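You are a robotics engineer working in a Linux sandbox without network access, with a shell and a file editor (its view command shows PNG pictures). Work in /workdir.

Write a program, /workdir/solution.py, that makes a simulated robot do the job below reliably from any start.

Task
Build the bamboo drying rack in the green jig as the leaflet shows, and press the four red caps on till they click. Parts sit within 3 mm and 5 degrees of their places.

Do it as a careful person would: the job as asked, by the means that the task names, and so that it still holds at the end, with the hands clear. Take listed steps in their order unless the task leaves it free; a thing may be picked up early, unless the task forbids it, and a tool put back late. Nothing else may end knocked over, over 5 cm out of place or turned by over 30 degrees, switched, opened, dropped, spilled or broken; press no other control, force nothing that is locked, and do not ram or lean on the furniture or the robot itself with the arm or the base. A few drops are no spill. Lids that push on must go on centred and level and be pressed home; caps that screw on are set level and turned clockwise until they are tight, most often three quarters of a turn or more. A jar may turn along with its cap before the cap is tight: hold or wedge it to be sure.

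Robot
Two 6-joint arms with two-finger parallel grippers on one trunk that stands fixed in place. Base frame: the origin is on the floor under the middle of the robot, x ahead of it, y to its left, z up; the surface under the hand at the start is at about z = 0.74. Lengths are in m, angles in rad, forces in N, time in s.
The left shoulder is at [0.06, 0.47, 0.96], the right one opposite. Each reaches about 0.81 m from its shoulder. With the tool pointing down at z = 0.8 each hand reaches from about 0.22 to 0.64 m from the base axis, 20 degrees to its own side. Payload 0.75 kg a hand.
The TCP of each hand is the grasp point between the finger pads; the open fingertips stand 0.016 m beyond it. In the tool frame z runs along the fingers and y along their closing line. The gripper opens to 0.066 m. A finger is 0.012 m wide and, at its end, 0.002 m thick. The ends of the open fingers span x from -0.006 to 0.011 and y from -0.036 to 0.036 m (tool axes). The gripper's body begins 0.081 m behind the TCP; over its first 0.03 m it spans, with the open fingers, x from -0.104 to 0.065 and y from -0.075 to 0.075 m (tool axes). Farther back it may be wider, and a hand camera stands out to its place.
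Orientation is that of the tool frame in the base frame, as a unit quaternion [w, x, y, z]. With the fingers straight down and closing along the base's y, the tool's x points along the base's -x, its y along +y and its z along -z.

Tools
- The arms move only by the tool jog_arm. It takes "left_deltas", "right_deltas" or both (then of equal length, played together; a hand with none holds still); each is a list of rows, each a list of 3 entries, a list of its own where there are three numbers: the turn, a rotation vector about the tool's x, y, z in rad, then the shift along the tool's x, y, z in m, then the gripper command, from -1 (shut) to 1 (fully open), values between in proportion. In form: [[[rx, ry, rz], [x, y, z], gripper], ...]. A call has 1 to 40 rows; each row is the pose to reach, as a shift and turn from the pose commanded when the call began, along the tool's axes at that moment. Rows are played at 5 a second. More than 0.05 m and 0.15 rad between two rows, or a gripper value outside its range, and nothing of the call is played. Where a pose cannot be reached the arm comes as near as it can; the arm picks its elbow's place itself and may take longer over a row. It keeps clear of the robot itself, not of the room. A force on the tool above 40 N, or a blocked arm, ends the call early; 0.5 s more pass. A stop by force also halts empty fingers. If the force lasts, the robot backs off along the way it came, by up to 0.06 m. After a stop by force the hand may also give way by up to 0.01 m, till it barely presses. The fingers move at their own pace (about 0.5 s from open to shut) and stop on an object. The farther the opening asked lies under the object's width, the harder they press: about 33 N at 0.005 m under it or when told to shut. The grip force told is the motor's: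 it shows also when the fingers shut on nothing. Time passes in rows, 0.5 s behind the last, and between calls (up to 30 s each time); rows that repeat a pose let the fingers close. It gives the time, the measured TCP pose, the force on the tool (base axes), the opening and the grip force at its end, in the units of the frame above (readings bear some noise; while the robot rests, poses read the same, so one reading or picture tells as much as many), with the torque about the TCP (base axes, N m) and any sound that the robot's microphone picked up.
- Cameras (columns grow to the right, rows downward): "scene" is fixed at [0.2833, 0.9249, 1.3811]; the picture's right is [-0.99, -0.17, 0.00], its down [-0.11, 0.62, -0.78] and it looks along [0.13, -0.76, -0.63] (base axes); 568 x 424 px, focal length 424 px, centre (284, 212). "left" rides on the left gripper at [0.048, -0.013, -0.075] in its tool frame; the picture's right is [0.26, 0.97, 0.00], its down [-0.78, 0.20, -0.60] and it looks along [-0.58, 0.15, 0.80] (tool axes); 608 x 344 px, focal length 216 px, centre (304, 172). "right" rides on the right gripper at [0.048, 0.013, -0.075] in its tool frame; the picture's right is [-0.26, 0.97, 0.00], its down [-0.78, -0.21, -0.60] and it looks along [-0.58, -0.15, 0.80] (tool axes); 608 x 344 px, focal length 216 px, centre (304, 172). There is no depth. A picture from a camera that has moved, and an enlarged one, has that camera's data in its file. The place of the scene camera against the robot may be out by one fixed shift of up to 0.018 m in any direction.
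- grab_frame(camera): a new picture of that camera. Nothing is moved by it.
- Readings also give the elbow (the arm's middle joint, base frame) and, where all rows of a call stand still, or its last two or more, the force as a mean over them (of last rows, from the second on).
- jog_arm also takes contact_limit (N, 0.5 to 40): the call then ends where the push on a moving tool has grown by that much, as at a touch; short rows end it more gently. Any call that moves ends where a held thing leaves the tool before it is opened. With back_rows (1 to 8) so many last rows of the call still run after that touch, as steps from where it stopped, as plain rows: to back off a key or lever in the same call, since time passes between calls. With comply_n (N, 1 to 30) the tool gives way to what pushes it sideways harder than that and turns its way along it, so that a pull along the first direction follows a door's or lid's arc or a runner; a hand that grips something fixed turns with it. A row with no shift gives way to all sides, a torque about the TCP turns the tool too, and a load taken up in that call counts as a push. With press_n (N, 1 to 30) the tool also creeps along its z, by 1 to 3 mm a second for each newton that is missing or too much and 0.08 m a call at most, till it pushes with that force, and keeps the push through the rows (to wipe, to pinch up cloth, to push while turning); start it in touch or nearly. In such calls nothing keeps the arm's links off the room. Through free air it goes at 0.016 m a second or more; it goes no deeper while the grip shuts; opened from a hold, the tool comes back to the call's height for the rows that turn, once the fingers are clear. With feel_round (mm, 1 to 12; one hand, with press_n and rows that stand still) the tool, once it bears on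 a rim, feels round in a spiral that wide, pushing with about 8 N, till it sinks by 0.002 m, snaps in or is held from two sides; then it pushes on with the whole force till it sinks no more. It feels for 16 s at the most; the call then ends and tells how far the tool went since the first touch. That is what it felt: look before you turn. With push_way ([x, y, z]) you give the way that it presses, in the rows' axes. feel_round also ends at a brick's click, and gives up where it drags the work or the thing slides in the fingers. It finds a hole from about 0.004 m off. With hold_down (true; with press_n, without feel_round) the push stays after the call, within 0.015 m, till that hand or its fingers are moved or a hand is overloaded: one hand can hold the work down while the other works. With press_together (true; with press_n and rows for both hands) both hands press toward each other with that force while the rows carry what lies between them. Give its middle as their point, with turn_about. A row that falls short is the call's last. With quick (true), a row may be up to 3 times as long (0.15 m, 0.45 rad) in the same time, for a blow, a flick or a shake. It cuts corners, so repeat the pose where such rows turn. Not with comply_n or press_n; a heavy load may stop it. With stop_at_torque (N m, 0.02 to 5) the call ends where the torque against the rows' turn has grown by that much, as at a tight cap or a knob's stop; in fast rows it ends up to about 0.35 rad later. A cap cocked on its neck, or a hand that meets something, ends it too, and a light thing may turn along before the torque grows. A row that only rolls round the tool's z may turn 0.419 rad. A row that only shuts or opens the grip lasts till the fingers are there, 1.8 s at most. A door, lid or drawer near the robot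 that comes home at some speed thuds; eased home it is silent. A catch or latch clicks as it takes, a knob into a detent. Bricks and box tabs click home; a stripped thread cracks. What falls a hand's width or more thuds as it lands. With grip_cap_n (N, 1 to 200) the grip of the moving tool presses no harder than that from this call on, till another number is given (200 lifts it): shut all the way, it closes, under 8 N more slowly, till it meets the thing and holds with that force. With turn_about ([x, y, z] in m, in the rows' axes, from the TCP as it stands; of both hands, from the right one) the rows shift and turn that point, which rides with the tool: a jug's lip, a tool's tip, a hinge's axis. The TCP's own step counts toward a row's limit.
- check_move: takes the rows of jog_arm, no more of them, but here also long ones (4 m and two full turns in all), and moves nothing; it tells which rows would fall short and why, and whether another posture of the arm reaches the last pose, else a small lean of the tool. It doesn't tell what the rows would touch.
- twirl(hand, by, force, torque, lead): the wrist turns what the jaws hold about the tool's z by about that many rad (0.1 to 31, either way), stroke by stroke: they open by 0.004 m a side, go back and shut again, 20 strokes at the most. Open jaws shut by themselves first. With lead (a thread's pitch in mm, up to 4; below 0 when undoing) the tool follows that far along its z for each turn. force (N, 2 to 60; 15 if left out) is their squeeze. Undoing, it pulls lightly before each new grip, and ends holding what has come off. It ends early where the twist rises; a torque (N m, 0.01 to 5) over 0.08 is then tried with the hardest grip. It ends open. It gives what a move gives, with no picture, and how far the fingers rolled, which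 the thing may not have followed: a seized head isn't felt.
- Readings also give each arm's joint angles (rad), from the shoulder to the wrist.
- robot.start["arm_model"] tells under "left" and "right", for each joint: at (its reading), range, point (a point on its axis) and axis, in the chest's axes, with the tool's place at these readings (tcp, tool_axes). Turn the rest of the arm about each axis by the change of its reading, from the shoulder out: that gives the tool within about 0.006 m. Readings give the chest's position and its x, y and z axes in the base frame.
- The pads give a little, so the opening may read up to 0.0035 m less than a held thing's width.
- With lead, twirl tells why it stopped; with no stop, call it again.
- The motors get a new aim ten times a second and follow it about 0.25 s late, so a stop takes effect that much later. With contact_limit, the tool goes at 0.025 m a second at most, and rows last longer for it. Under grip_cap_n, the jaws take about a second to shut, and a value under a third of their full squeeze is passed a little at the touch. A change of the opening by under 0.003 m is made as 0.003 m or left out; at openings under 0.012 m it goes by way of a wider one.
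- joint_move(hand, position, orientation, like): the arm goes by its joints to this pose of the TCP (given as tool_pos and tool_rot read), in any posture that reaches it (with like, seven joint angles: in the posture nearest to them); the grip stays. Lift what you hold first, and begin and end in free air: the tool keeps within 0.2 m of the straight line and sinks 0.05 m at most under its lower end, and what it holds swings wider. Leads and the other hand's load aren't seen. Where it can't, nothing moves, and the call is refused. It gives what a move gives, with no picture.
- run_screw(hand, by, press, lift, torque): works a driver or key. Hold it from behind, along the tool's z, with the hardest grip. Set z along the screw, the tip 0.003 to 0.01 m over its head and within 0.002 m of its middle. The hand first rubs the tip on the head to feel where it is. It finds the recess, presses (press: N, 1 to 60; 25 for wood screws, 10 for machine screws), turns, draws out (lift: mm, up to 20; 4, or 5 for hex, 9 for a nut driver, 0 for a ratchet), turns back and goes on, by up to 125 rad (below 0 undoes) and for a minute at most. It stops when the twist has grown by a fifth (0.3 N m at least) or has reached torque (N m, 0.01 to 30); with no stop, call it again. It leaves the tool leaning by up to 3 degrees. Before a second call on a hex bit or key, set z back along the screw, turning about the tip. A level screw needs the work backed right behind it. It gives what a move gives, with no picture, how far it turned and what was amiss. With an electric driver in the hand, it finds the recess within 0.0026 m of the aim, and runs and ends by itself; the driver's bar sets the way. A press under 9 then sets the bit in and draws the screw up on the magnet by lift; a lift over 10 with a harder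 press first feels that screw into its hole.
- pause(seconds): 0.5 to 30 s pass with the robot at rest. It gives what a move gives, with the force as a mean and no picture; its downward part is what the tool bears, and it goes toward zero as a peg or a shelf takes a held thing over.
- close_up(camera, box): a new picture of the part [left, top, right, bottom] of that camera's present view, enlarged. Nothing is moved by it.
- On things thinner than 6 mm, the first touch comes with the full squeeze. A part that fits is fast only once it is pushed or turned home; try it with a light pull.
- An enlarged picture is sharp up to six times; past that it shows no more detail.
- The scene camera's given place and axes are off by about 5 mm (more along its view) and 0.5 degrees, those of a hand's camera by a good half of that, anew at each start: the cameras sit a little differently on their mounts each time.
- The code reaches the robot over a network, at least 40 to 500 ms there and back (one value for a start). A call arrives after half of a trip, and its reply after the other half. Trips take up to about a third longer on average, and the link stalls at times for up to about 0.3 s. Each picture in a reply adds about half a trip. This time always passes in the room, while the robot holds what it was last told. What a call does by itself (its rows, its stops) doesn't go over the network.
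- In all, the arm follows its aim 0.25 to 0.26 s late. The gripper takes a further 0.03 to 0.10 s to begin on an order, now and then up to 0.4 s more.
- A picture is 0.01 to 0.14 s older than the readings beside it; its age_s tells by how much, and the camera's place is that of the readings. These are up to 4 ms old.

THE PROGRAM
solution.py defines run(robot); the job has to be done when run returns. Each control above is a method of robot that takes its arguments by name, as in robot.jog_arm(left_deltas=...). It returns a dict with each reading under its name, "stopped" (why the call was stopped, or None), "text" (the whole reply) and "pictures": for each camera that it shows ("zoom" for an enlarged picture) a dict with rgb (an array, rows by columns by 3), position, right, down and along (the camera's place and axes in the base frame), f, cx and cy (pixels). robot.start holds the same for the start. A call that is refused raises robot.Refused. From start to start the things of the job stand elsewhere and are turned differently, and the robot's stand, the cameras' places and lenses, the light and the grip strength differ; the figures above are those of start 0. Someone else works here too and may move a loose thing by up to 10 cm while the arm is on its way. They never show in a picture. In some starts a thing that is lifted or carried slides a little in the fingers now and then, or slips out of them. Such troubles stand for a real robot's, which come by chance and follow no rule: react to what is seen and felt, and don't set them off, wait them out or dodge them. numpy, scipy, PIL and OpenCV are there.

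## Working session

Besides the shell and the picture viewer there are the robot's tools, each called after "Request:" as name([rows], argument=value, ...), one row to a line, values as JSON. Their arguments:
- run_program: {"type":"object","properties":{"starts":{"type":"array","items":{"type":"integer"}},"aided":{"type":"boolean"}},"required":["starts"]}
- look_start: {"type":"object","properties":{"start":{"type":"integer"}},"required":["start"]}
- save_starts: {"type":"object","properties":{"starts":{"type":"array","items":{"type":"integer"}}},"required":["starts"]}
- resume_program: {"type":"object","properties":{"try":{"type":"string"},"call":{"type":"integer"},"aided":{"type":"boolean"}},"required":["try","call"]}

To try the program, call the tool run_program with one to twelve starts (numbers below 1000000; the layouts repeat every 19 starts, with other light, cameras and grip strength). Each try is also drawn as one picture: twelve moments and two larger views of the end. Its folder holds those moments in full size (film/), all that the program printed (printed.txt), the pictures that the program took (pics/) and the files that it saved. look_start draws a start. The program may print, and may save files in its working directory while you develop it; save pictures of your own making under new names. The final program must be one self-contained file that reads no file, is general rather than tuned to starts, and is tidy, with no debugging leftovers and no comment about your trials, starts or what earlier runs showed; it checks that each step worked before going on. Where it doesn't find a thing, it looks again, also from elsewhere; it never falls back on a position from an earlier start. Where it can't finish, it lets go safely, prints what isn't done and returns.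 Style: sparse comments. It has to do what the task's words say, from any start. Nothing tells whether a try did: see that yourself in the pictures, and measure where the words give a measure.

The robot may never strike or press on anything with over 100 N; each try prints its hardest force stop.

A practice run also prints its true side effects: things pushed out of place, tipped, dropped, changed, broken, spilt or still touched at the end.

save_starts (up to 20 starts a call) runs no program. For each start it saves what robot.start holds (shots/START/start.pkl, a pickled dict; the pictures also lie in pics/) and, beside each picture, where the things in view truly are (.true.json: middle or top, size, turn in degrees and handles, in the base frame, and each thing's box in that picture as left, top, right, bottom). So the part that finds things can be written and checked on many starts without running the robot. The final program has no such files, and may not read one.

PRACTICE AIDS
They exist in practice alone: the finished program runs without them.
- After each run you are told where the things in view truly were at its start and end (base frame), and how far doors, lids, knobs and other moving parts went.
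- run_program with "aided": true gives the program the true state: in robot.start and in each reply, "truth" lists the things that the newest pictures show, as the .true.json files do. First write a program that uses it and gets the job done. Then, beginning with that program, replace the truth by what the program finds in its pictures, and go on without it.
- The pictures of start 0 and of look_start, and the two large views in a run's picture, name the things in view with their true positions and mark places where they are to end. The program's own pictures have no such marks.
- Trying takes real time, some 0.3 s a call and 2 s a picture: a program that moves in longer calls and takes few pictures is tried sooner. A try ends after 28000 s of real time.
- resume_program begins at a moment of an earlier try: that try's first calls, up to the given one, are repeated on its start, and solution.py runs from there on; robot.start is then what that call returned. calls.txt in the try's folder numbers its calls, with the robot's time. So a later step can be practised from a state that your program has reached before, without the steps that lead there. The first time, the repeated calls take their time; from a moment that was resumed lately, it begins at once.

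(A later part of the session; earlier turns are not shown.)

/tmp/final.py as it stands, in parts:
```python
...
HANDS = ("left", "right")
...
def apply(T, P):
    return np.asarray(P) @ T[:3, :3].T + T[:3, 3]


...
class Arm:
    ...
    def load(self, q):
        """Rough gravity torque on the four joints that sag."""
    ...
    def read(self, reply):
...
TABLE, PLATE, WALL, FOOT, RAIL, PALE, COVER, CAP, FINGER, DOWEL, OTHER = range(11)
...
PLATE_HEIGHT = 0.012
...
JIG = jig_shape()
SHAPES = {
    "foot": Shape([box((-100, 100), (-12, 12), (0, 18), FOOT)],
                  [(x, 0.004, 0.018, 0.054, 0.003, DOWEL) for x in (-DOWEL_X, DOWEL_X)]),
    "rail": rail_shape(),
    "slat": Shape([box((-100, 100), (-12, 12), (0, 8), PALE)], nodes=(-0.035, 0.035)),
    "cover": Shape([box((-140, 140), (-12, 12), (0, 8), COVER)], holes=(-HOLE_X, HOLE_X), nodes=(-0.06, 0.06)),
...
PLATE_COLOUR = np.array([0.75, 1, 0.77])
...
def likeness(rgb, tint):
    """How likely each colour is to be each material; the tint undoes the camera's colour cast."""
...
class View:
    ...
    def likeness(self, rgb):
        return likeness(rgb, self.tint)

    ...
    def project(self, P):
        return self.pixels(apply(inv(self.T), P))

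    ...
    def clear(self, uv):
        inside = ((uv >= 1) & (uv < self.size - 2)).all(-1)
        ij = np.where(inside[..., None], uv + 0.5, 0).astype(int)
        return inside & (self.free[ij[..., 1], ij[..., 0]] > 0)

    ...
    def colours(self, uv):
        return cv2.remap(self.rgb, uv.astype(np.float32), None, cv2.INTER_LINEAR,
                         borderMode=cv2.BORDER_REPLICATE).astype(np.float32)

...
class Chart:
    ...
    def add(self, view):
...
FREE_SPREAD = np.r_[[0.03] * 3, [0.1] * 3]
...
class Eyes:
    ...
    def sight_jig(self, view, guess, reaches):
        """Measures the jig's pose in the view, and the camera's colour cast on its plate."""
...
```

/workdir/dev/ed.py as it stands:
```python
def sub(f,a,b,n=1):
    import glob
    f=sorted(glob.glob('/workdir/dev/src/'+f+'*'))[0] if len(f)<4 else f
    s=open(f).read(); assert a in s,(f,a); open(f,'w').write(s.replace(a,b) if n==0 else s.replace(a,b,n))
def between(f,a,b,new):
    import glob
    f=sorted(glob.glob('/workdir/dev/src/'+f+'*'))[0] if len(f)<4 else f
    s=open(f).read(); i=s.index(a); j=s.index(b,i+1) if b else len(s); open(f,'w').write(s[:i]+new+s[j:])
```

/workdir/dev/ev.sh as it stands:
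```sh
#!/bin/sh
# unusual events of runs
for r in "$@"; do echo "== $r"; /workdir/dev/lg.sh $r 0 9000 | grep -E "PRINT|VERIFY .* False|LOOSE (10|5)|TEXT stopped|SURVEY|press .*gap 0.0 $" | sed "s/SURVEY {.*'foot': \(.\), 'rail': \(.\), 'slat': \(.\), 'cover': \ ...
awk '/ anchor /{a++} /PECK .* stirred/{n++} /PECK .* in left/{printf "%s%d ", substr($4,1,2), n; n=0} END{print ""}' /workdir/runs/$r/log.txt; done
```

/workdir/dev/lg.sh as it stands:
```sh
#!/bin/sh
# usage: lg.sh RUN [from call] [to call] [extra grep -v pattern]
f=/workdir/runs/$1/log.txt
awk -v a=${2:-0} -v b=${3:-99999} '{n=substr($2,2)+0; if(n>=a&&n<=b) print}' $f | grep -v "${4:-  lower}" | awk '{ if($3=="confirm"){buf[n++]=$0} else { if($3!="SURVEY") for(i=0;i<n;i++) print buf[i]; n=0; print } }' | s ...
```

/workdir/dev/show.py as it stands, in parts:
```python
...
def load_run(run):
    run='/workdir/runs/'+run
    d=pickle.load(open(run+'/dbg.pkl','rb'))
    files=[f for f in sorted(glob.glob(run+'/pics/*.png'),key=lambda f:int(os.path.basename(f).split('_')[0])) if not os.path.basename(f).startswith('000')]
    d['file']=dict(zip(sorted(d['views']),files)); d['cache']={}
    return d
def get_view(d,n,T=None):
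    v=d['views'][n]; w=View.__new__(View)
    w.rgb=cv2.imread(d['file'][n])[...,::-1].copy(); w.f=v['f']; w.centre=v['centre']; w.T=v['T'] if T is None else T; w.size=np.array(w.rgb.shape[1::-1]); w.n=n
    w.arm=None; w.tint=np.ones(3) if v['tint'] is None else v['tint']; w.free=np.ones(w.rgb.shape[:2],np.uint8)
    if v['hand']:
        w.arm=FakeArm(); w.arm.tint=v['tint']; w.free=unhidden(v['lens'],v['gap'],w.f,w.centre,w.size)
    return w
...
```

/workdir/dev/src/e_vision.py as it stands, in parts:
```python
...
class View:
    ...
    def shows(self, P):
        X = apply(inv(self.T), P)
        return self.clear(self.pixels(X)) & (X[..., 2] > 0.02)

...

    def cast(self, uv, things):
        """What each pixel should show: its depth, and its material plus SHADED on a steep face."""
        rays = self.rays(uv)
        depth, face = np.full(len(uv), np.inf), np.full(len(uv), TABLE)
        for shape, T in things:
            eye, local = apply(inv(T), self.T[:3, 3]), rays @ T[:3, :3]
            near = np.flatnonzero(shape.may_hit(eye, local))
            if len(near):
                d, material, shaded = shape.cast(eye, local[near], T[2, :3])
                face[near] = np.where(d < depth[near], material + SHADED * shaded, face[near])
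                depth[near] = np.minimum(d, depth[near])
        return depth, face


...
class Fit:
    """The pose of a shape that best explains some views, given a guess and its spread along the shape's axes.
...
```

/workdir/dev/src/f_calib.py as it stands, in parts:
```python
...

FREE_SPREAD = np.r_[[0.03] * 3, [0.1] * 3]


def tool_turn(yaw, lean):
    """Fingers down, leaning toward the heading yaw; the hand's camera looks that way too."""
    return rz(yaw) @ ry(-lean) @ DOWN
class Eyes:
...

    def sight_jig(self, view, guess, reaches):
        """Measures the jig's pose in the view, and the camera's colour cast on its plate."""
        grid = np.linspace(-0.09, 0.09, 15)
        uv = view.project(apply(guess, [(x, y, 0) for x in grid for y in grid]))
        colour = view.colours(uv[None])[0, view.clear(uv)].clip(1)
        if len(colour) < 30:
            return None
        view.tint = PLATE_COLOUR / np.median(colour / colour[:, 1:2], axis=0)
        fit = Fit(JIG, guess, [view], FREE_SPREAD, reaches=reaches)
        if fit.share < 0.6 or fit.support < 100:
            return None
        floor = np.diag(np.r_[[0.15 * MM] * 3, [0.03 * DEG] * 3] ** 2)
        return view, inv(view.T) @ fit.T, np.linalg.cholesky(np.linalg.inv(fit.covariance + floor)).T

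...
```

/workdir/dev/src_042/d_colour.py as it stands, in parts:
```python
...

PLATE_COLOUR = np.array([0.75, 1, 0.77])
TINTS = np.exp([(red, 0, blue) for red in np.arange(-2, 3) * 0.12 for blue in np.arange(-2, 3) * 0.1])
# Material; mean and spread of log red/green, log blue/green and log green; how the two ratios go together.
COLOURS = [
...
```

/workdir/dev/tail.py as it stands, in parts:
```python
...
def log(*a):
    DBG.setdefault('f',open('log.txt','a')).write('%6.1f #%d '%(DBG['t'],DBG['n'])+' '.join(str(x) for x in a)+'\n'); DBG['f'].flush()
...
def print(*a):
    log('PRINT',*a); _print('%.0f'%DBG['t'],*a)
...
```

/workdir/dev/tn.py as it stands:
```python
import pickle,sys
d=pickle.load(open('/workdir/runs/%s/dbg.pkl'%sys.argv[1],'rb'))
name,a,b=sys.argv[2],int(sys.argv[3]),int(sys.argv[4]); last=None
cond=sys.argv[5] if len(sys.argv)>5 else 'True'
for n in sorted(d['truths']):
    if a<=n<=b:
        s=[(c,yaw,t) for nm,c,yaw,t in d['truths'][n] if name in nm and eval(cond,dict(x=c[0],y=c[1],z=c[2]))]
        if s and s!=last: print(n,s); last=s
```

View /workdir/pics/a.png

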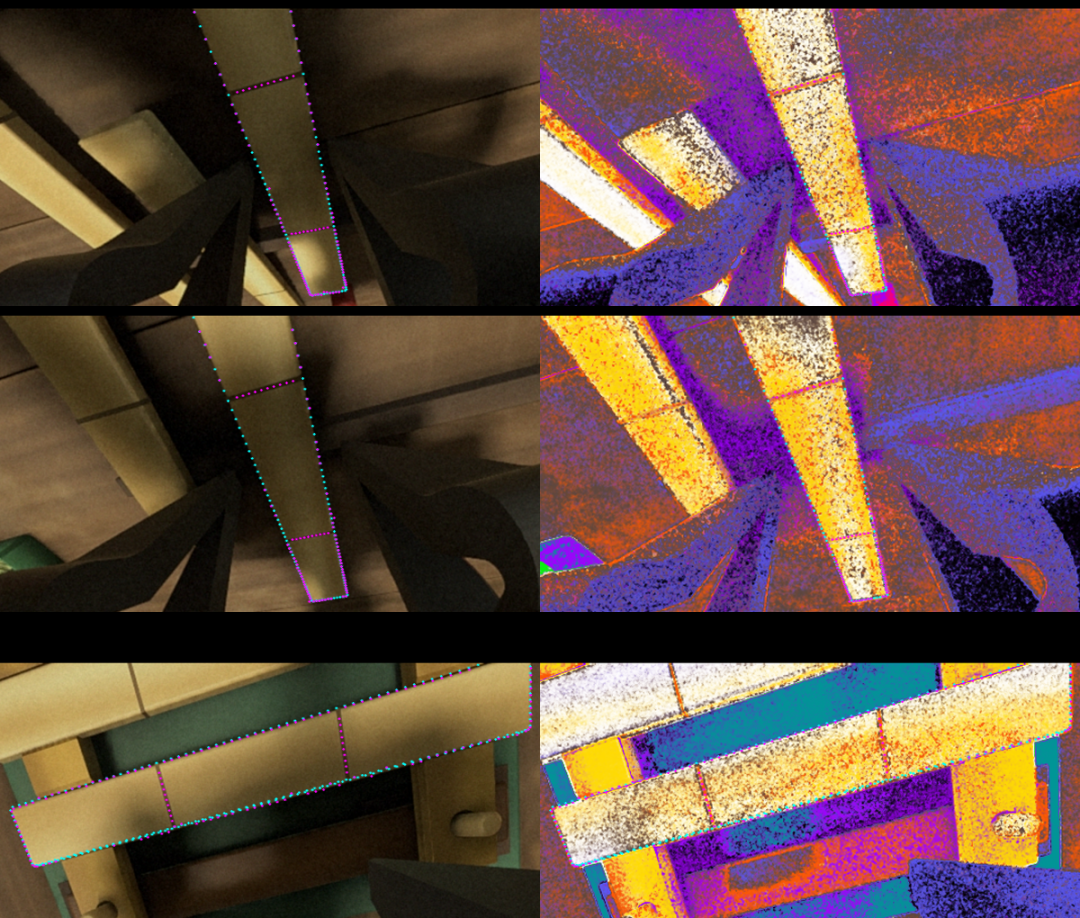

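```bash
cd /workdir; cat > dev/t_tint.py <<'E'
import sys,re
sys.argv=['x']
exec(open('/workdir/dev/show.py').read().split("if __name__")[0])
rows=[]; seen=set()
def ratios(c):
    L=np.log(c+8); return np.c_[L[:,0]-L[:,1],L[:,2]-L[:,1],L[:,1]]
for run in sorted(glob.glob('/workdir/runs/04*')+glob.glob('/workdir/runs/036*'),reverse=True):
    name=os.path.basename(run)
    if name[4:] in seen or not os.path.exists(run+'/dbg.pkl'): continue
    seen.add(name[4:]); d=load_run(name); acc={}
    ids={int(m[1]) for m in re.finditer(r'confirm \w+ fit (\d+).*share (0\.[789]|1)',open(run+'/log.txt').read())}
    done=set()
    for i,f in enumerate(d['fits']):
        k=f['pieces'][0][0]
        if k=='jig' and f['views'][0][0]<56 and f['share']>.6 and f['views'][0][0] not in done:
            n,T,_,_=f['views'][0]; done.add(n); v=get_view(d,n,T); h=d['views'][n]['hand']
            g=np.linspace(-.09,.09,15); sets={'plate':[(x,y,0) for x in g for y in g]}
            sets['table']=[(x,y,-.012) for x in np.linspace(-.14,.16,31) for y in np.linspace(-.2,.2,41) if abs(x)>.125 or abs(y)>.165]
            for key,P in sets.items():
                uv=v.project(apply(f['T'],P)); acc.setdefault((h,key),[]).append(v.colours(uv[None])[0,v.clear(uv)])
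        elif i in ids and k!='cap':
            for n,T,_,_ in f['views']:
                if (n,k) in done or len(acc.get((d['views'][n]['hand'],k),[]))>14: continue
                done.add((n,k)); v=get_view(d,n,T); h=d['views'][n]['hand']; sh=SHAPES[k]
                uv=v.project(apply(f['T'],sh.core)); acc.setdefault((h,k),[]).append(v.colours(uv[None])[0,v.clear(uv)])
    for h in HANDS:
        tint=[v['tint'] for v in d['views'].values() if v['hand']==h][-1]
        rows.append((name,h,tint,{k:np.vstack(c) for (hh,k),c in acc.items() if hh==h}))
pickle.dump(rows,open('/workdir/dev/tint.pkl','wb'))
E
python dev/t_tint.py; cat > dev/t_tint2.py <<'E'
import pickle,numpy as np
np.set_printoptions(precision=3,suppress=True,linewidth=200)
rows=pickle.load(open('/workdir/dev/tint.pkl','rb')); K=['plate','table','slat','foot','rail','cover']
X=np.full((len(rows),6,3),np.nan)
for i,(n,h,t,a) in enumerate(rows):
    for j,k in enumerate(K):
        if k in a and len(a[k])>60:
            c=a[k]; c=c[c.max(1)<235] if (c.max(1)<235).sum()>30 else c
            L=np.log(c*t+8); X[i,j]=np.median(np.c_[L[:,0]-L[:,1],L[:,2]-L[:,1],L[:,1]],axis=0)
print(len(rows))
for j,k in enumerate(K):
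    m=np.nanmean(X[:,j],0); s=np.nanstd(X[:,j],0); ok=~np.isnan(X[:,j,0])&~np.isnan(X[:,1,0])
    out=[]
    for c in (0,1):
        b=np.polyfit(X[ok,1,c],X[ok,j,c],1); out+=[b[0],np.std(X[ok,j,c]-np.polyval(b,X[ok,1,c]))]
    print(k,ok.sum(),m,s,'slope/resid vs table',np.array(out))
for i in np.argsort(X[:,1,0])[[0,1,2,-4,-3,-2,-1]]: print(rows[i][:3],X[i,1],X[i,2])
E
python dev/t_tint2.py
```

```text
46
plate 46 [-0.263 -0.242  4.958] [0.004 0.002 0.095] slope/resid vs table [0.081 0.003 0.154 0.002]
table 46 [ 0.255 -0.289  4.567] [0.017 0.008 0.09 ] slope/resid vs table [1. 0. 1. 0.]
slat 46 [ 0.188 -0.426  5.035] [0.028 0.035 0.204] slope/resid vs table [ 0.995  0.022 -0.143  0.035]
foot 37 [ 0.325 -0.4    4.58 ] [0.029 0.024 0.165] slope/resid vs table [ 1.598  0.016 -0.737  0.023]
rail 23 [ 0.267 -0.572  4.872] [0.009 0.028 0.089] slope/resid vs table [0.832 0.006 2.816 0.02 ]
cover 23 [-0.013 -0.638  5.035] [0.011 0.024 0.114] slope/resid vs table [0.752 0.01  1.333 0.022]
('044_start76', 'left', array([1.04 , 1.   , 0.919])) [ 0.225 -0.306  4.644] [ 0.157 -0.429  5.204]
('044_start77', 'left', array([0.933, 1.   , 1.03 ])) [ 0.228 -0.306  4.691] [ 0.15  -0.435  5.043]
('044_start86', 'left', array([0.997, 1.   , 0.934])) [ 0.235 -0.301  4.718] [ 0.148 -0.391  5.204]
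('044_start67', 'right', array([1.049, 1.   , 1.001])) [ 0.277 -0.282  4.489] [ 0.217 -0.429  4.898]
('044_start93', 'right', array([0.997, 1.   , 1.02 ])) [ 0.288 -0.298  4.443] [ 0.185 -0.385  5.185]
('042_start25', 'right', array([1.069, 1.   , 1.021])) [ 0.296 -0.293  4.5  ] [ 0.239 -0.466  4.625]
('044_start89', 'right', array([1.073, 1.   , 1.097])) [ 0.298 -0.29   4.357] [ 0.153 -0.312  5.268]
```

```bash
cd /workdir; cat > dev/t_tint3.py <<'E'
exec(open('/workdir/dev/lib.py').read())
np.set_printoptions(precision=2,suppress=True,linewidth=200)
rows=pickle.load(open('/workdir/dev/tint.pkl','rb')); K={'plate':PLATE,'table':TABLE,'slat':PALE,'foot':FOOT,'rail':RAIL,'cover':COVER}
for gain,ref in ((0,.255),(1,.255),(1,.25),(1,.245),(1.1,.25)):
    S=np.full((len(rows),7),np.nan)
    for i,(n,h,t,a) in enumerate(rows):
        c=a['table']*t+8; t=t*[np.exp(np.clip(gain*(ref-np.median(np.log(c[:,0]/c[:,1]))),-.05,.05)),1,1]
        for j,(k,m) in enumerate(K.items()):
            if k in a and len(a[k])>60:
                l=likeness(a[k][:4000],t); S[i,j]=l[:,m].mean()
                if k=='slat': S[i,6]=l[:,TABLE].mean()
    print(gain,ref,'mean',np.nanmean(S,0),'worst',np.nanmin(S[:,:6],0),'%.2f'%np.nanmax(S[:,6]))
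E
python dev/t_tint3.py
```

```text
0 0.255 mean [0.99 0.6  0.89 0.63 0.68 0.95 0.01] worst [0.97 0.33 0.67 0.39 0.61 0.9 ] 0.07
1 0.255 mean [0.99 0.61 0.9  0.65 0.68 0.94 0.01] worst [0.97 0.36 0.71 0.41 0.6  0.89] 0.02
1 0.25 mean [0.99 0.62 0.91 0.63 0.68 0.94 0.01] worst [0.97 0.36 0.72 0.39 0.61 0.89] 0.01
1 0.245 mean [0.99 0.62 0.92 0.62 0.68 0.94 0.  ] worst [0.97 0.36 0.74 0.37 0.61 0.9 ] 0.01
1.1 0.25 mean [0.99 0.62 0.91 0.64 0.68 0.94 0.  ] worst [0.97 0.36 0.72 0.39 0.61 0.89] 0.01
```

```bash
cd /workdir; python - <<'E'
exec(open('dev/ed.py').read())
between('f_','    def sight_jig(self','        floor = np.diag(','''    def sight_jig(self, view, guess, reaches):
        """Measures the jig's pose in the view, and the camera's colour cast on its plate and the table around it."""
        colour = view.sample(apply(guess, ON_PLATE)).clip(1)
        if len(colour) < 30:
            return None
        view.tint = PLATE_COLOUR / np.median(colour / colour[:, 1:2], axis=0)
        fit = Fit(JIG, guess, [view], FREE_SPREAD, reaches=reaches)
        if fit.share < 0.6 or fit.support < 100:
            return None
        colour = view.sample(apply(fit.T, AROUND_PLATE)) * view.tint + 8
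        if len(colour) > 100:
            view.tint[0] *= np.clip(TABLE_REDNESS / np.median(colour[:, 0] / colour[:, 1]), 0.95, 1.05)
''')
sub('f_','''FREE_SPREAD = np.r_[[0.03] * 3, [0.1] * 3]
''','''FREE_SPREAD = np.r_[[0.03] * 3, [0.1] * 3]
ON_PLATE = np.array([(x, y, 0) for x in np.linspace(-0.09, 0.09, 15) for y in np.linspace(-0.09, 0.09, 15)])
AROUND_PLATE = np.array([(x, y, -PLATE_HEIGHT) for x in np.linspace(-0.14, 0.16, 31) for y in np.linspace(-0.2, 0.2, 41)
                         if abs(x) > 0.125 or abs(y) > 0.165])
''')
sub('d_','''PLATE_COLOUR = np.array([0.75, 1, 0.77])
''','''PLATE_COLOUR = np.array([0.75, 1, 0.77])
TABLE_REDNESS = 1.285
''')
sub('/workdir/dev/src/e_vision.py','''    def cast(self, uv, things):''','''    def sample(self, P):
        """The colours of those points that show."""
        return self.colours(self.project(P)[None])[0, self.shows(P)]

    def cast(self, uv, things):''')
E
awk 'length>120{print FILENAME": "FNR": "length}' dev/src/*.py; dev/build.sh; dev/lg.sh 044_start86 180 330 | grep -E "WAY|seated|VERIFY|slide |LOOSE|anchor" | cut -c1-150 | head -40
```

```text
#185 anchor [0.4 -0.2 0.8] mm [-0. 0. -0.1] deg
#194 slide [-3.5 -1.9 -0.5] [-0.3 0.2 -0.1] lag 0.8 F [-5.4 1.4 0.8]
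#195 slide [0.9 -0.2 0.4] [0.1 -0.3 -1.4] lag 2.6 F [-0.3 -5. 8.4]
#196 slide [1.3 0.7 2. ] [-0. -0.5 -0.9] lag 5.4 F [-6. -0.7 7.1]
#197 slide [1.2 2.1 1.4] [-0.1 -0.1 -0.6] lag 4.4 F [-2. 3.7 6.2]
#198 seated foot [-1.2 -2.1 1.4] yaw -0.6 roll 0.1 pitch -0.1 lag -1.8
#205 VERIFY foot False [-0.2 1.2 2.4] yaw 179.8 roll -14.0 pitch -0.1
#209 VERIFY foot False [1.2 0.6 0.5] yaw 179.6 roll -13.2 pitch -0.4
#209 WAY relay foot [414.2 288. 751.7] yaw 179.2 roll -13.2 pitch -0.4 left cost 0.0 lean 0 at [0. 0. 19.] open 0.044 -> [412.2 165.4 751.2] yaw 134.6
#227 LOOSE 5 fit 253 [-5.3 1.8 1.3] mm [11.3 -2.2 0.6] deg share 0.89 n 82
#245 WAY direct foot [412.9 164.1 749.2] yaw 134.7 roll -1.7 pitch -0.0 left cost 0.0 lean 0 at [0. 0. 19.] open 0.044 -> [413. 287.4 751.2] yaw 179.6
#266 anchor [0.5 0. -0. ] mm [-0.2 0.1 0. ] deg
#275 slide [3.1 -2.5 -0.6] [-0.6 -0.1 0.3] lag 0.7 F [6.9 -2.3 0.7]
#276 slide [2.4 -0.5 2.4] [-0. -0.4 0.4] lag 7.1 F [5.9 -5. 0.9]
#277 slide [2.3 0.4 2.6] [-0.6 -0.4 0.5] lag 7.7 F [3.3 -0.7 5.6]
#278 slide [1.4 1.6 1.9] [-0.4 0. 0.6] lag 5.0 F [-2.3 3.1 6.6]
#279 seated foot [-1.4 -1.5 1.9] yaw 0.6 roll 0.4 pitch 0.0 lag -3.5
#286 VERIFY foot False [0.9 1.2 3.6] yaw -179.2 roll -3.3 pitch -1.7
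#290 VERIFY foot False [0.9 1.3 4.3] yaw -179.1 roll -3.2 pitch -1.9
#290 WAY direct foot [413.9 288.7 755.5] yaw -179.5 roll -3.2 pitch -1.9 left cost 0.0 lean 0 at [0. 0. 19.] open 0.044 -> [413. 287.4 751.2] yaw 179.
#308 LOOSE 1 fit 355 [0.1 1.6 -1.8] mm [-0.1 1.8 -0.5] deg share 0.96 n 91
#310 anchor [0.7 -0.2 0.3] mm [-0. -0. 0.] deg
#318 slide [0.3 -2.9 -1.1] [-0.6 0.2 -0.1] lag 0.3 F [4.9 -1.4 0.3]
#319 slide [-0. -0.4 1.2] [0.1 -0.2 0.1] lag 6.0 F [3.7 -4.7 1.9]
#320 slide [-0.6 0.4 1.4] [-0.2 0. 0.2] lag 6.6 F [-2.4 0.6 7.8]
#321 slide [-1.5 1.7 1.1] [-0.2 0.3 0.2] lag 4.2 F [-5.6 4.8 8.8]
#322 seated foot [1.6 -1.6 1.1] yaw 0.2 roll 0.2 pitch 0.3 lag -3.4
#329 VERIFY foot True [-0.2 0.2 0.2] yaw 179.7 roll 0.0 pitch -0.0
```

Request:
run_program(starts=[86,89,98,102,104,106,107,111], aided=true)

```text
start 86: the program ran to its end; ended at 1561 s after 1170 calls; force stops 0; side effects: none; picture: runs/045_start86/film.png
truly, at the start (base frame, m): dowelled foot middle [0.449, 0.424, 0.767], turned 99.0 degrees; notched rail middle [0.412, 0.361, 0.748], turned 1.0 degrees; green cover strip middle [0.466, 0.493, 0.756], turned 4.0 degrees; dowelled foot middle [0.564, -0.044, 0.767], turned -8.0 degrees; notched rail middle [0.638, 0.348, 0.748], turned 89.0 degrees; green cover strip middle [0.412, 0.581, 0.751], turned 8.0 degrees; bamboo slat middle [0.422, -0.057, 0.756], turned 0.0 degrees; bamboo slat middle [0.405, -0.096, 0.756], turned 0.0 degrees; bamboo slat middle [0.388, -0.153, 0.756], turned 2.0 degrees; bamboo slat middle [0.41, -0.205, 0.756], turned -5.0 degrees; bamboo slat middle [0.417, -0.298, 0.751], turned -7.0 degrees; dowel cap middle [0.382, -0.015, 0.749], turned 179.0 degrees; dowel cap middle [0.57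, -0.191, 0.749], turned -26.0 degrees; dowel cap middle [0.619, -0.12, 0.749], turned -156.0 degrees; dowel cap middle [0.627, -0.227, 0.749], turned -23.0 degrees; red cracker pack middle [0.36, -0.375, 0.75], turned -2.0 degrees
truly, at the end (base frame, m): dowelled foot middle [0.411, 0.044, 0.779], turned 90.0 degrees; notched rail middle [0.485, 0.166, 0.778], turned -90.0 degrees; green cover strip middle [0.485, 0.166, 0.79], turned -90.0 degrees; dowelled foot middle [0.409, 0.287, 0.779], turned 90.0 degrees; notched rail middle [0.334, 0.165, 0.778], turned 90.0 degrees; green cover strip middle [0.336, 0.165, 0.79], turned -90.0 degrees; bamboo slat middle [0.409, 0.249, 0.782], turned 0.0 degrees; bamboo slat middle [0.41, 0.207, 0.782], turned 0.0 degrees; bamboo slat middle [0.41, 0.166, 0.782], turned 0.0 degrees; bamboo slat middle [0.409, 0.124, 0.782], turned 0.0 degrees; bamboo slat middle [0.411, 0.082, 0.782], turned 0.0 degrees; dowel cap middle [0.484, 0.287, 0.803], turned -149.0 degrees; dowel cap middle [0.486, 0.044, 0.803], turned -19.0 degrees; dowel cap middle [0.334, 0.287, 0.803], turned -75.0 degrees; dowel cap middle [0.336, 0.044, 0.803], turned 17.0 degrees; yellow cracker pack middle [0.36, -0.465, 0.75], turned 2.0 degrees
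1561 The rack is built.
cpu 107

start 89: the program ran to its end; ended at 2084 s after 1399 calls; force stops 0; side effects: none; picture: runs/045_start89/film.png
truly, at the start (base frame, m): dowelled foot middle [0.612, 0.151, 0.767], turned -29.0 degrees; notched rail middle [0.414, 0.362, 0.748], turned 4.0 degrees; green cover strip middle [0.436, 0.493, 0.756], turned -1.0 degrees; dowelled foot middle [0.462, -0.304, 0.767], turned 87.0 degrees; notched rail middle [0.405, 0.424, 0.748], turned -2.0 degrees; green cover strip middle [0.507, 0.557, 0.756], turned -8.0 degrees; bamboo slat middle [0.391, -0.036, 0.756], turned -5.0 degrees; bamboo slat middle [0.405, -0.096, 0.756], turned 0.0 degrees; bamboo slat middle [0.42, -0.159, 0.756], turned -2.0 degrees; bamboo slat middle [0.48, -0.204, 0.755], turned 1.0 degrees; bamboo slat middle [0.405, -0.258, 0.756], turned 0.0 degrees; dowel cap middle [0.563, -0.009, 0.749], turned 87.0 degrees; dowel cap middle [0.543, -0.07, 0.749], turned 52.0 degrees; dowel cap middle [0.639, -0.272, 0.749], turned 92.0 degrees; dowel cap middle [0.553, -0.156, 0.749], turned 175.0 degrees; red cracker pack middle [0.36, -0.375, 0.75], turned -2.0 degrees
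truly, at the end (base frame, m): dowelled foot middle [0.409, 0.042, 0.779], turned 90.0 degrees; notched rail middle [0.334, 0.164, 0.778], turned -90.0 degrees; green cover strip middle [0.485, 0.164, 0.79], turned -90.0 degrees; dowelled foot middle [0.409, 0.287, 0.779], turned -90.0 degrees; notched rail middle [0.484, 0.164, 0.778], turned -90.0 degrees; green cover strip middle [0.335, 0.164, 0.79], turned -90.0 degrees; bamboo slat middle [0.41, 0.248, 0.782], turned 0.0 degrees; bamboo slat middle [0.41, 0.206, 0.782], turned 0.0 degrees; bamboo slat middle [0.409, 0.165, 0.782], turned 0.0 degrees; bamboo slat middle [0.41, 0.122, 0.782], turned 0.0 degrees; bamboo slat middle [0.408, 0.08, 0.782], turned 180.0 degrees; dowel cap middle [0.484, 0.287, 0.803], turned 101.0 degrees; dowel cap middle [0.334, 0.287, 0.803], turned 91.0 degrees; dowel cap middle [0.334, 0.042, 0.803], turned 118.0 degrees; yellow cracker pack middle [0.36, -0.465, 0.75], turned 2.0 degrees; red cracker pack middle [0.36, -0.375, 0.75], turned -2.0 degrees
311 Trouble: a foot is not where it was expected.
389 Trouble: a foot is not where it was expected.
2084 The rack is built.
cpu 212

start 98: the program ran to its end; ended at 2100 s after 1439 calls; force stops 0; side effects: none; picture: runs/045_start98/film.png
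truly, at the start (base frame, m): dowelled foot middle [0.596, 0.17, 0.767], turned 180.0 degrees; notched rail middle [0.474, 0.316, 0.748], turned -7.0 degrees; green cover strip middle [0.436, 0.432, 0.756], turned 4.0 degrees; dowelled foot middle [0.61, -0.051, 0.767], turned 34.0 degrees; notched rail middle [0.405, 0.377, 0.748], turned 1.0 degrees; green cover strip middle [0.404, 0.532, 0.744], turned 0.0 degrees; bamboo slat middle [0.397, -0.097, 0.756], turned 2.0 degrees; bamboo slat middle [0.405, -0.146, 0.756], turned 0.0 degrees; bamboo slat middle [0.429, -0.201, 0.756], turned -5.0 degrees; bamboo slat middle [0.392, -0.266, 0.756], turned -1.0 degrees; bamboo slat middle [0.405, -0.308, 0.756], turned 0.0 degrees; dowel cap middle [0.533, -0.328, 0.749], turned -180.0 degrees; dowel cap middle [0.327, -0.367, 0.749], turned -70.0 degrees; dowel cap middle [0.571, -0.195, 0.749], turned 135.0 degrees; dowel cap middle [0.427, -0.351, 0.749], turned 98.0 degrees; red cracker pack middle [0.36, -0.425, 0.75], turned -2.0 degrees
truly, at the end (base frame, m): dowelled foot middle [0.408, -0.008, 0.782], turned -90.0 degrees; notched rail middle [0.485, 0.115, 0.779], turned -91.0 degrees; green cover strip middle [0.485, 0.115, 0.791], turned -90.0 degrees; dowelled foot middle [0.411, 0.236, 0.78], turned 90.0 degrees; notched rail middle [0.335, 0.115, 0.782], turned -91.0 degrees; green cover strip middle [0.335, 0.115, 0.794], turned -91.0 degrees; bamboo slat middle [0.412, 0.199, 0.783], turned 0.0 degrees; bamboo slat middle [0.412, 0.157, 0.784], turned 0.0 degrees; bamboo slat middle [0.41, 0.115, 0.784], turned 0.0 degrees; bamboo slat middle [0.41, 0.072, 0.784], turned 180.0 degrees; bamboo slat middle [0.41, 0.031, 0.785], turned 0.0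 degrees; dowel cap middle [0.484, -0.007, 0.804], turned -101.0 degrees; dowel cap middle [0.334, -0.008, 0.809], turned -77.0 degrees; dowel cap middle [0.486, 0.236, 0.804], turned 178.0 degrees; dowel cap middle [0.336, 0.236, 0.805], turned 164.0 degrees; yellow cracker pack middle [0.36, -0.515, 0.75], turned 2.0 degrees
478 Trouble: the left arm stopped.
1188 Trouble: a cover has been moved.
1293 Trouble: a cover has been moved.
2092 Stopped: a slat is out of place under the covers.
2100 Not in place: slat.
cpu 150

start 102: the program ran to its end; ended at 1816 s after 1250 calls; force stops 0; side effects: none; picture: runs/045_start102/film.png
truly, at the start (base frame, m): dowelled foot middle [0.614, 0.13, 0.767], turned 167.0 degrees; notched rail middle [0.442, 0.322, 0.748], turned -1.0 degrees; green cover strip middle [0.435, 0.437, 0.756], turned 0.0 degrees; dowelled foot middle [0.713, -0.276, 0.767], turned -4.0 degrees; notched rail middle [0.42, 0.385, 0.748], turned 5.0 degrees; green cover strip middle [0.466, 0.535, 0.744], turned 0.0 degrees; bamboo slat middle [0.392, -0.091, 0.756], turned 6.0 degrees; bamboo slat middle [0.405, -0.148, 0.756], turned -1.0 degrees; bamboo slat middle [0.405, -0.2, 0.756], turned 0.0 degrees; bamboo slat middle [0.364, -0.247, 0.754], turned 1.0 degrees; bamboo slat middle [0.447, -0.301, 0.754], turned 0.0 degrees; dowel cap middle [0.639, -0.24, 0.749], turned -11.0 degrees; dowel cap middle [0.534, -0.162, 0.749], turned -163.0 degrees; dowel cap middle [0.539, -0.37, 0.749], turned 46.0 degrees; dowel cap middle [0.672, -0.096, 0.749], turned 159.0 degrees; red cracker pack middle [0.36, -0.425, 0.75], turned -2.0 degrees
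truly, at the end (base frame, m): dowelled foot middle [0.41, -0.007, 0.779], turned -90.0 degrees; notched rail middle [0.334, 0.114, 0.778], turned -90.0 degrees; green cover strip middle [0.484, 0.114, 0.79], turned -90.0 degrees; dowelled foot middle [0.409, 0.237, 0.779], turned 90.0 degrees; notched rail middle [0.484, 0.114, 0.778], turned -90.0 degrees; green cover strip middle [0.334, 0.114, 0.79], turned -90.0 degrees; bamboo slat middle [0.41, 0.198, 0.782], turned 0.0 degrees; bamboo slat middle [0.41, 0.157, 0.782], turned 0.0 degrees; bamboo slat middle [0.41, 0.115, 0.782], turned 0.0 degrees; bamboo slat middle [0.409, 0.072, 0.782], turned 0.0 degrees; bamboo slat middle [0.41, 0.03, 0.782], turned 0.0 degrees; dowel cap middle [0.335, -0.007, 0.803], turned 35.0 degrees; dowel cap middle [0.334, 0.237, 0.803], turned -130.0 degrees; dowel cap middle [0.485, -0.007, 0.803], turned 36.0 degrees; dowel cap middle [0.484, 0.237, 0.803], turned -92.0 degrees; yellow cracker pack middle [0.36, -0.515, 0.75], turned 2.0 degrees
truly, parts that move: noodle cracker box left front ear turns from 90 (shut) to 0 (open) degrees: -0 at the start, -0 to -0 on the way, -0 at the end
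410 Trouble: the left arm stopped.
1816 The rack is built.
cpu 128

start 104: the program ran to its end; ended at 1496 s after 1106 calls; force stops 0; side effects: none; picture: runs/045_start104/film.png
truly, at the start (base frame, m): dowelled foot middle [0.618, 0.14, 0.767], turned 21.0 degrees; notched rail middle [0.494, 0.33, 0.748], turned -1.0 degrees; green cover strip middle [0.435, 0.437, 0.756], turned 0.0 degrees; dowelled foot middle [0.618, -0.098, 0.767], turned 18.0 degrees; notched rail middle [0.453, 0.39, 0.748], turned 3.0 degrees; green cover strip middle [0.436, 0.485, 0.756], turned 4.0 degrees; bamboo slat middle [0.385, -0.09, 0.756], turned -1.0 degrees; bamboo slat middle [0.408, -0.146, 0.756], turned 1.0 degrees; bamboo slat middle [0.408, -0.201, 0.756], turned 1.0 degrees; bamboo slat middle [0.403, -0.254, 0.756], turned 4.0 degrees; bamboo slat middle [0.463, -0.307, 0.756], turned 4.0 degrees; dowel cap middle [0.666, -0.322, 0.749], turned -45.0 degrees; dowel cap middle [0.543, 0.113, 0.749], turned 81.0 degrees; dowel cap middle [0.544, -0.225, 0.749], turned 40.0 degrees; dowel cap middle [0.626, -0.261, 0.749], turned 19.0 degrees; red cracker pack middle [0.36, -0.425, 0.75], turned -2.0 degrees
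truly, at the end (base frame, m): dowelled foot middle [0.41, -0.007, 0.779], turned 90.0 degrees; notched rail middle [0.335, 0.115, 0.778], turned -90.0 degrees; green cover strip middle [0.334, 0.114, 0.79], turned -90.0 degrees; dowelled foot middle [0.409, 0.237, 0.779], turned 90.0 degrees; notched rail middle [0.485, 0.114, 0.778], turned -90.0 degrees; green cover strip middle [0.484, 0.114, 0.79], turned -90.0 degrees; bamboo slat middle [0.41, 0.199, 0.782], turned 0.0 degrees; bamboo slat middle [0.41, 0.157, 0.782], turned 0.0 degrees; bamboo slat middle [0.41, 0.115, 0.782], turned 0.0 degrees; bamboo slat middle [0.41, 0.073, 0.782], turned -180.0 degrees; bamboo slat middle [0.41, 0.031, 0.782], turned 180.0 degrees; dowel cap middle [0.335, -0.007, 0.803], turned 12.0 degrees; dowel cap middle [0.484, 0.237, 0.803], turned 49.0 degrees; dowel cap middle [0.334, 0.237, 0.803], turned 107.0 degrees; dowel cap middle [0.485, -0.007, 0.803], turned 71.0 degrees; yellow cracker pack middle [0.36, -0.515, 0.75], turned 2.0 degrees
truly, parts that move: noodle cracker box inner wall turns from 90 (shut) to 0 (open) degrees: -0 at the start, -0 to -0 on the way, -0 at the end
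173 Trouble: a foot has been moved.
1496 The rack is built.
cpu 114

start 106: the program ran to its end; ended at 2090 s after 1241 calls; force stops 0; side effects: none; picture: runs/045_start106/film.png
truly, at the start (base frame, m): dowelled foot middle [0.633, 0.24, 0.767], turned -175.0 degrees; notched rail middle [0.41, 0.32, 0.748], turned -3.0 degrees; green cover strip middle [0.435, 0.437, 0.756], turned 0.0 degrees; dowelled foot middle [0.563, 0.126, 0.767], turned 180.0 degrees; notched rail middle [0.41, 0.38, 0.748], turned -4.0 degrees; green cover strip middle [0.436, 0.491, 0.756], turned 4.0 degrees; bamboo slat middle [0.405, -0.092, 0.756], turned 0.0 degrees; bamboo slat middle [0.387, -0.148, 0.756], turned 6.0 degrees; bamboo slat middle [0.405, -0.2, 0.756], turned 0.0 degrees; bamboo slat middle [0.402, -0.265, 0.756], turned 0.0 degrees; bamboo slat middle [0.38, -0.311, 0.756], turned 2.0 degrees; dowel cap middle [0.628, -0.124, 0.749], turned -136.0 degrees; dowel cap middle [0.47, -0.05, 0.749], turned -128.0 degrees; dowel cap middle [0.584, -0.199, 0.749], turned -103.0 degrees; dowel cap middle [0.597, -0.263, 0.749], turned 68.0 degrees; red cracker pack middle [0.36, -0.425, 0.75], turned -2.0 degrees
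truly, at the end (base frame, m): dowelled foot middle [0.409, 0.237, 0.779], turned -90.0 degrees; notched rail middle [0.336, 0.115, 0.778], turned -90.0 degrees; green cover strip middle [0.336, 0.115, 0.79], turned -90.0 degrees; dowelled foot middle [0.411, -0.007, 0.779], turned -90.0 degrees; notched rail middle [0.485, 0.115, 0.778], turned -90.0 degrees; green cover strip middle [0.485, 0.115, 0.79], turned -90.0 degrees; bamboo slat middle [0.41, 0.199, 0.782], turned 0.0 degrees; bamboo slat middle [0.409, 0.157, 0.782], turned 0.0 degrees; bamboo slat middle [0.411, 0.115, 0.782], turned 0.0 degrees; bamboo slat middle [0.411, 0.073, 0.782], turned 180.0 degrees; bamboo slat middle [0.41, 0.032, 0.782], turned 0.0 degrees; dowel cap middle [0.334, 0.237, 0.803], turned -77.0 degrees; dowel cap middle [0.484, 0.238, 0.803], turned -136.0 degrees; dowel cap middle [0.486, -0.007, 0.803], turned -62.0 degrees; dowel cap middle [0.336, -0.007, 0.803], turned 91.0 degrees; yellow cracker pack middle [0.36, -0.515, 0.75], turned 2.0 degrees
485 Trouble: a rail did not go in.
2090 The rack is built.
cpu 137

start 107: the program ran to its end; ended at 1538 s after 1044 calls; force stops 0; side effects: none; picture: runs/045_start107/film.png
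truly, at the start (base frame, m): dowelled foot middle [0.567, 0.186, 0.767], turned -3.0 degrees; notched rail middle [0.417, 0.329, 0.748], turned 0.0 degrees; green cover strip middle [0.467, 0.434, 0.756], turned 4.0 degrees; dowelled foot middle [0.637, 0.26, 0.767], turned -174.0 degrees; notched rail middle [0.415, 0.371, 0.748], turned 0.0 degrees; green cover strip middle [0.435, 0.493, 0.756], turned 0.0 degrees; bamboo slat middle [0.418, -0.073, 0.756], turned 1.0 degrees; bamboo slat middle [0.463, -0.132, 0.756], turned -3.0 degrees; bamboo slat middle [0.398, -0.191, 0.756], turned -8.0 degrees; bamboo slat middle [0.408, -0.251, 0.756], turned -2.0 degrees; bamboo slat middle [0.424, -0.297, 0.756], turned -2.0 degrees; dowel cap middle [0.599, -0.032, 0.749], turned 80.0 degrees; dowel cap middle [0.593, -0.14, 0.749], turned -95.0 degrees; dowel cap middle [0.556, -0.301, 0.749], turned 124.0 degrees; dowel cap middle [0.564, -0.344, 0.749], turned 44.0 degrees; red cracker pack middle [0.36, -0.425, 0.75], turned -2.0 degrees
truly, at the end (base frame, m): dowelled foot middle [0.409, -0.008, 0.779], turned 90.0 degrees; notched rail middle [0.335, 0.115, 0.778], turned -90.0 degrees; green cover strip middle [0.334, 0.115, 0.79], turned -90.0 degrees; dowelled foot middle [0.409, 0.237, 0.779], turned -90.0 degrees; notched rail middle [0.485, 0.115, 0.778], turned -90.0 degrees; green cover strip middle [0.484, 0.115, 0.79], turned -90.0 degrees; bamboo slat middle [0.41, 0.199, 0.782], turned 0.0 degrees; bamboo slat middle [0.41, 0.156, 0.782], turned 0.0 degrees; bamboo slat middle [0.41, 0.114, 0.782], turned 0.0 degrees; bamboo slat middle [0.409, 0.073, 0.782], turned 0.0 degrees; bamboo slat middle [0.41, 0.03, 0.782], turned 0.0 degrees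; dowel cap middle [0.484, 0.237, 0.803], turned 170.0 degrees; dowel cap middle [0.334, 0.238, 0.803], turned -42.0 degrees; dowel cap middle [0.484, -0.008, 0.803], turned 108.0 degrees; yellow cracker pack middle [0.36, -0.515, 0.75], turned 2.0 degrees; red cracker pack middle [0.36, -0.425, 0.75], turned -2.0 degrees
1538 The rack is built.
cpu 104

start 111: the program ran to its end; ended at 2049 s after 1132 calls; force stops 0; side effects: none; picture: runs/045_start111/film.png
truly, at the start (base frame, m): dowelled foot middle [0.566, 0.323, 0.767], turned -168.0 degrees; notched rail middle [0.364, 0.387, 0.748], turned 0.0 degrees; green cover strip middle [0.388, 0.486, 0.756], turned 0.0 degrees; dowelled foot middle [0.542, -0.035, 0.767], turned 2.0 degrees; notched rail middle [0.34, 0.439, 0.748], turned 3.0 degrees; green cover strip middle [0.475, 0.547, 0.756], turned 2.0 degrees; bamboo slat middle [0.374, -0.036, 0.756], turned -6.0 degrees; bamboo slat middle [0.357, -0.087, 0.756], turned 0.0 degrees; bamboo slat middle [0.371, -0.145, 0.756], turned 1.0 degrees; bamboo slat middle [0.346, -0.19, 0.756], turned -2.0 degrees; bamboo slat middle [0.352, -0.275, 0.756], turned -11.0 degrees; dowel cap middle [0.62, -0.026, 0.749], turned 119.0 degrees; dowel cap middle [0.616, -0.156, 0.749], turned -24.0 degrees; dowel cap middle [0.503, -0.185, 0.749], turned 160.0 degrees; dowel cap middle [0.554, -0.211, 0.749], turned -102.0 degrees; red cracker pack middle [0.31, -0.375, 0.75], turned -2.0 degrees
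truly, at the end (base frame, m): dowelled foot middle [0.359, 0.043, 0.779], turned -90.0 degrees; notched rail middle [0.285, 0.165, 0.778], turned -90.0 degrees; green cover strip middle [0.435, 0.164, 0.79], turned -90.0 degrees; dowelled foot middle [0.361, 0.286, 0.779], turned 90.0 degrees; notched rail middle [0.435, 0.164, 0.778], turned -90.0 degrees; green cover strip middle [0.286, 0.164, 0.79], turned -90.0 degrees; bamboo slat middle [0.36, 0.248, 0.782], turned 0.0 degrees; bamboo slat middle [0.361, 0.207, 0.782], turned 0.0 degrees; bamboo slat middle [0.36, 0.165, 0.782], turned 0.0 degrees; bamboo slat middle [0.358, 0.123, 0.782], turned 0.0 degrees; bamboo slat middle [0.358, 0.081, 0.782], turned 0.0 degrees; dowel cap middle [0.436, 0.286, 0.803], turned -98.0 degrees; dowel cap middle [0.284, 0.043, 0.803], turned 4.0 degrees; dowel cap middle [0.286, 0.286, 0.803], turned -177.0 degrees; dowel cap middle [0.434, 0.042, 0.803], turned -88.0 degrees; yellow cracker pack middle [0.31, -0.465, 0.75], turned 2.0 degrees
2049 The rack is built.
cpu 121
```

```bash
cd /workdir; dev/ev.sh 045_start98 045_start89 045_start106 | cut -c1-900; python dev/tn.py 045_start98 "dowelled foot" 100 1439 | cut -c1-120 | awk '{k=$4 $10; if(k!=p) print; p=k}' | tail -22
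```

```text
== 045_start98
#85 SURVEY 22524 | #329 TEXT stopped in row 7 (left hand): the held thing left the tool;  | #329 PRINT Trouble: the left arm stopped. | #370 SURVEY 01524 | #813 PRINT Trouble: a cover has been moved. | #854 SURVEY 00014 | #871 PRINT Trouble: a cover has been moved. | #912 SURVEY 00014 | #1213 press [0.6 -1.6 2.6] lag 19.8 F [2.6 2.9 9.9] gap 0.0  | #1214 press [0.2 -2.5 2.5] lag 28.5 F [2.4 1.6 14.5] gap 0.0  | #1215 press [-0.1 -3.1 2.4] lag 37.0 F [5.9 5.6 18.4] gap 0.0  | #1216 press [-0.4 -3.6 2.4] lag 47.6 F [5.5 4.3 22.9] gap 0.0  | #1217 press [-0.9 -4.7 2.3] lag 57.7 F [3.5 2.8 26.3] gap 0.0  | #1218 press [-0.8 -4.7 2.1] lag 67.6 F [13.2 12.9 34. ] gap 0.0  | #1219 press [-0.1 -0.6 2.6] lag 0.6 F [-7.5 -7.9 2.3] gap 0.0  | #1392 VERIFY slat False [-1.8 0.4 2.8] yaw 179.9 | #1392 VERIFY slat False [0.8 -0.3 2.1] yaw -0.3 | #1392 VERIFY slat False [-0.4 0.6 2.9] yaw -0.2 | #1392 V
ra9 ra2 sl1 sl1 sl1 sl1 sl2 co2 co1 ca4 ca2 ca1 ca1 ca1 ca2 
== 045_start89
#77 SURVEY 12524 | #185 SURVEY 12524 | #189 PRINT Trouble: a foot is not where it was expected. | #221 SURVEY 12524 | #225 PRINT Trouble: a foot is not where it was expected. | #257 SURVEY 02524 | #281 SURVEY 02524 | #318 SURVEY 12524 | #382 LOOSE 5 fit 721 [-3.5 1.2 0.8] share 0.57 n 81 | #602 VERIFY slat False [2.2 -0. 0. ] yaw -0.2 | #606 VERIFY slat False [1.9 -0.3 -0. ] yaw -0.4 | #665 LOOSE 5 fit 968 [3.4 1.7 -0.3] share 0.88 n 74 | #832 LOOSE 10 fit 1049 [4.5 0.4 0.4] share 0.91 n 79 | #971 VERIFY slat False [1.5 -0.1 0.1] yaw -1.2 | #1399 PRINT The rack is built. | 
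ra1 ra2 sl1 sl1 sl1 sl1 sl2 co2 co2 ca4 ca2 ca2 ca3 
== 045_start106
#81 SURVEY 22524 | #271 PRINT Trouble: a rail did not go in. | #320 SURVEY 02524 | #468 VERIFY slat False [2.4 1.3 0.2] yaw -0.1 | #472 VERIFY slat False [2.4 1.5 0.2] yaw -0.0 | #801 VERIFY slat False [2.5 1.4 0.4] yaw -0.4 | #1241 PRINT The rack is built. | 
ra15 ra5 ra1 sl1 sl1 sl2 sl1 sl1 co2 co8 ca1 ca1 ca1 ca1 
300 [([0.409, -0.008, 0.779], -90.0, 1), ([0.409, 0.236, 0.779], 90.0, 1)]
1234 [([0.406, -0.003, 0.797], -89.0, 3), ([0.409, 0.239, 0.78], 90.0, 4)]
1235 [([0.408, -0.005, 0.808], -89.0, 8), ([0.407, 0.238, 0.789], 90.0, 7)]
1238 [([0.411, -0.007, 0.798], -91.0, 7), ([0.409, 0.237, 0.785], 89.0, 4)]
1241 [([0.41, -0.007, 0.793], -91.0, 6), ([0.409, 0.236, 0.783], 89.0, 3)]
1242 [([0.409, -0.007, 0.791], -91.0, 5), ([0.409, 0.236, 0.783], 89.0, 3)]
1243 [([0.408, -0.007, 0.79], -90.0, 5), ([0.409, 0.237, 0.783], 89.0, 3)]
1244 [([0.408, -0.007, 0.789], -90.0, 4), ([0.409, 0.237, 0.783], 89.0, 3)]
1245 [([0.409, -0.005, 0.786], -89.0, 3), ([0.409, 0.239, 0.779], 90.0, 2)]
1249 [([0.409, -0.005, 0.785], -89.0, 2), ([0.409, 0.238, 0.779], 90.0, 1)]
1263 [([0.417, -0.005, 0.784], -89.0, 1), ([0.411, 0.238, 0.779], 90.0, 1)]
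1283 [([0.416, -0.007, 0.785], -89.0, 0), ([0.41, 0.237, 0.779], 90.0, 1)]
1284 [([0.416, -0.007, 0.784], -90.0, 1), ([0.41, 0.237, 0.779], 90.0, 1)]
1285 [([0.41, -0.004, 0.799], -89.0, 4), ([0.41, 0.239, 0.78], 90.0, 4)]
1286 [([0.409, -0.005, 0.809], -89.0, 9), ([0.408, 0.238, 0.788], 90.0, 7)]
1289 [([0.411, -0.006, 0.799], -91.0, 7), ([0.41, 0.237, 0.784], 89.0, 5)]
1292 [([0.409, -0.006, 0.791], -91.0, 4), ([0.41, 0.237, 0.783], 89.0, 3)]
1293 [([0.41, -0.007, 0.789], -91.0, 3), ([0.41, 0.237, 0.783], 89.0, 3)]
1294 [([0.409, -0.006, 0.786], -91.0, 1), ([0.41, 0.237, 0.783], 89.0, 2)]
1296 [([0.407, -0.006, 0.784], -90.0, 1), ([0.41, 0.237, 0.779], 90.0, 1)]
1301 [([0.407, -0.006, 0.783], -90.0, 2), ([0.41, 0.237, 0.78], 90.0, 1)]
1304 [([0.409, -0.007, 0.782], -90.0, 2), ([0.41, 0.236, 0.779], 90.0, 0)]
```

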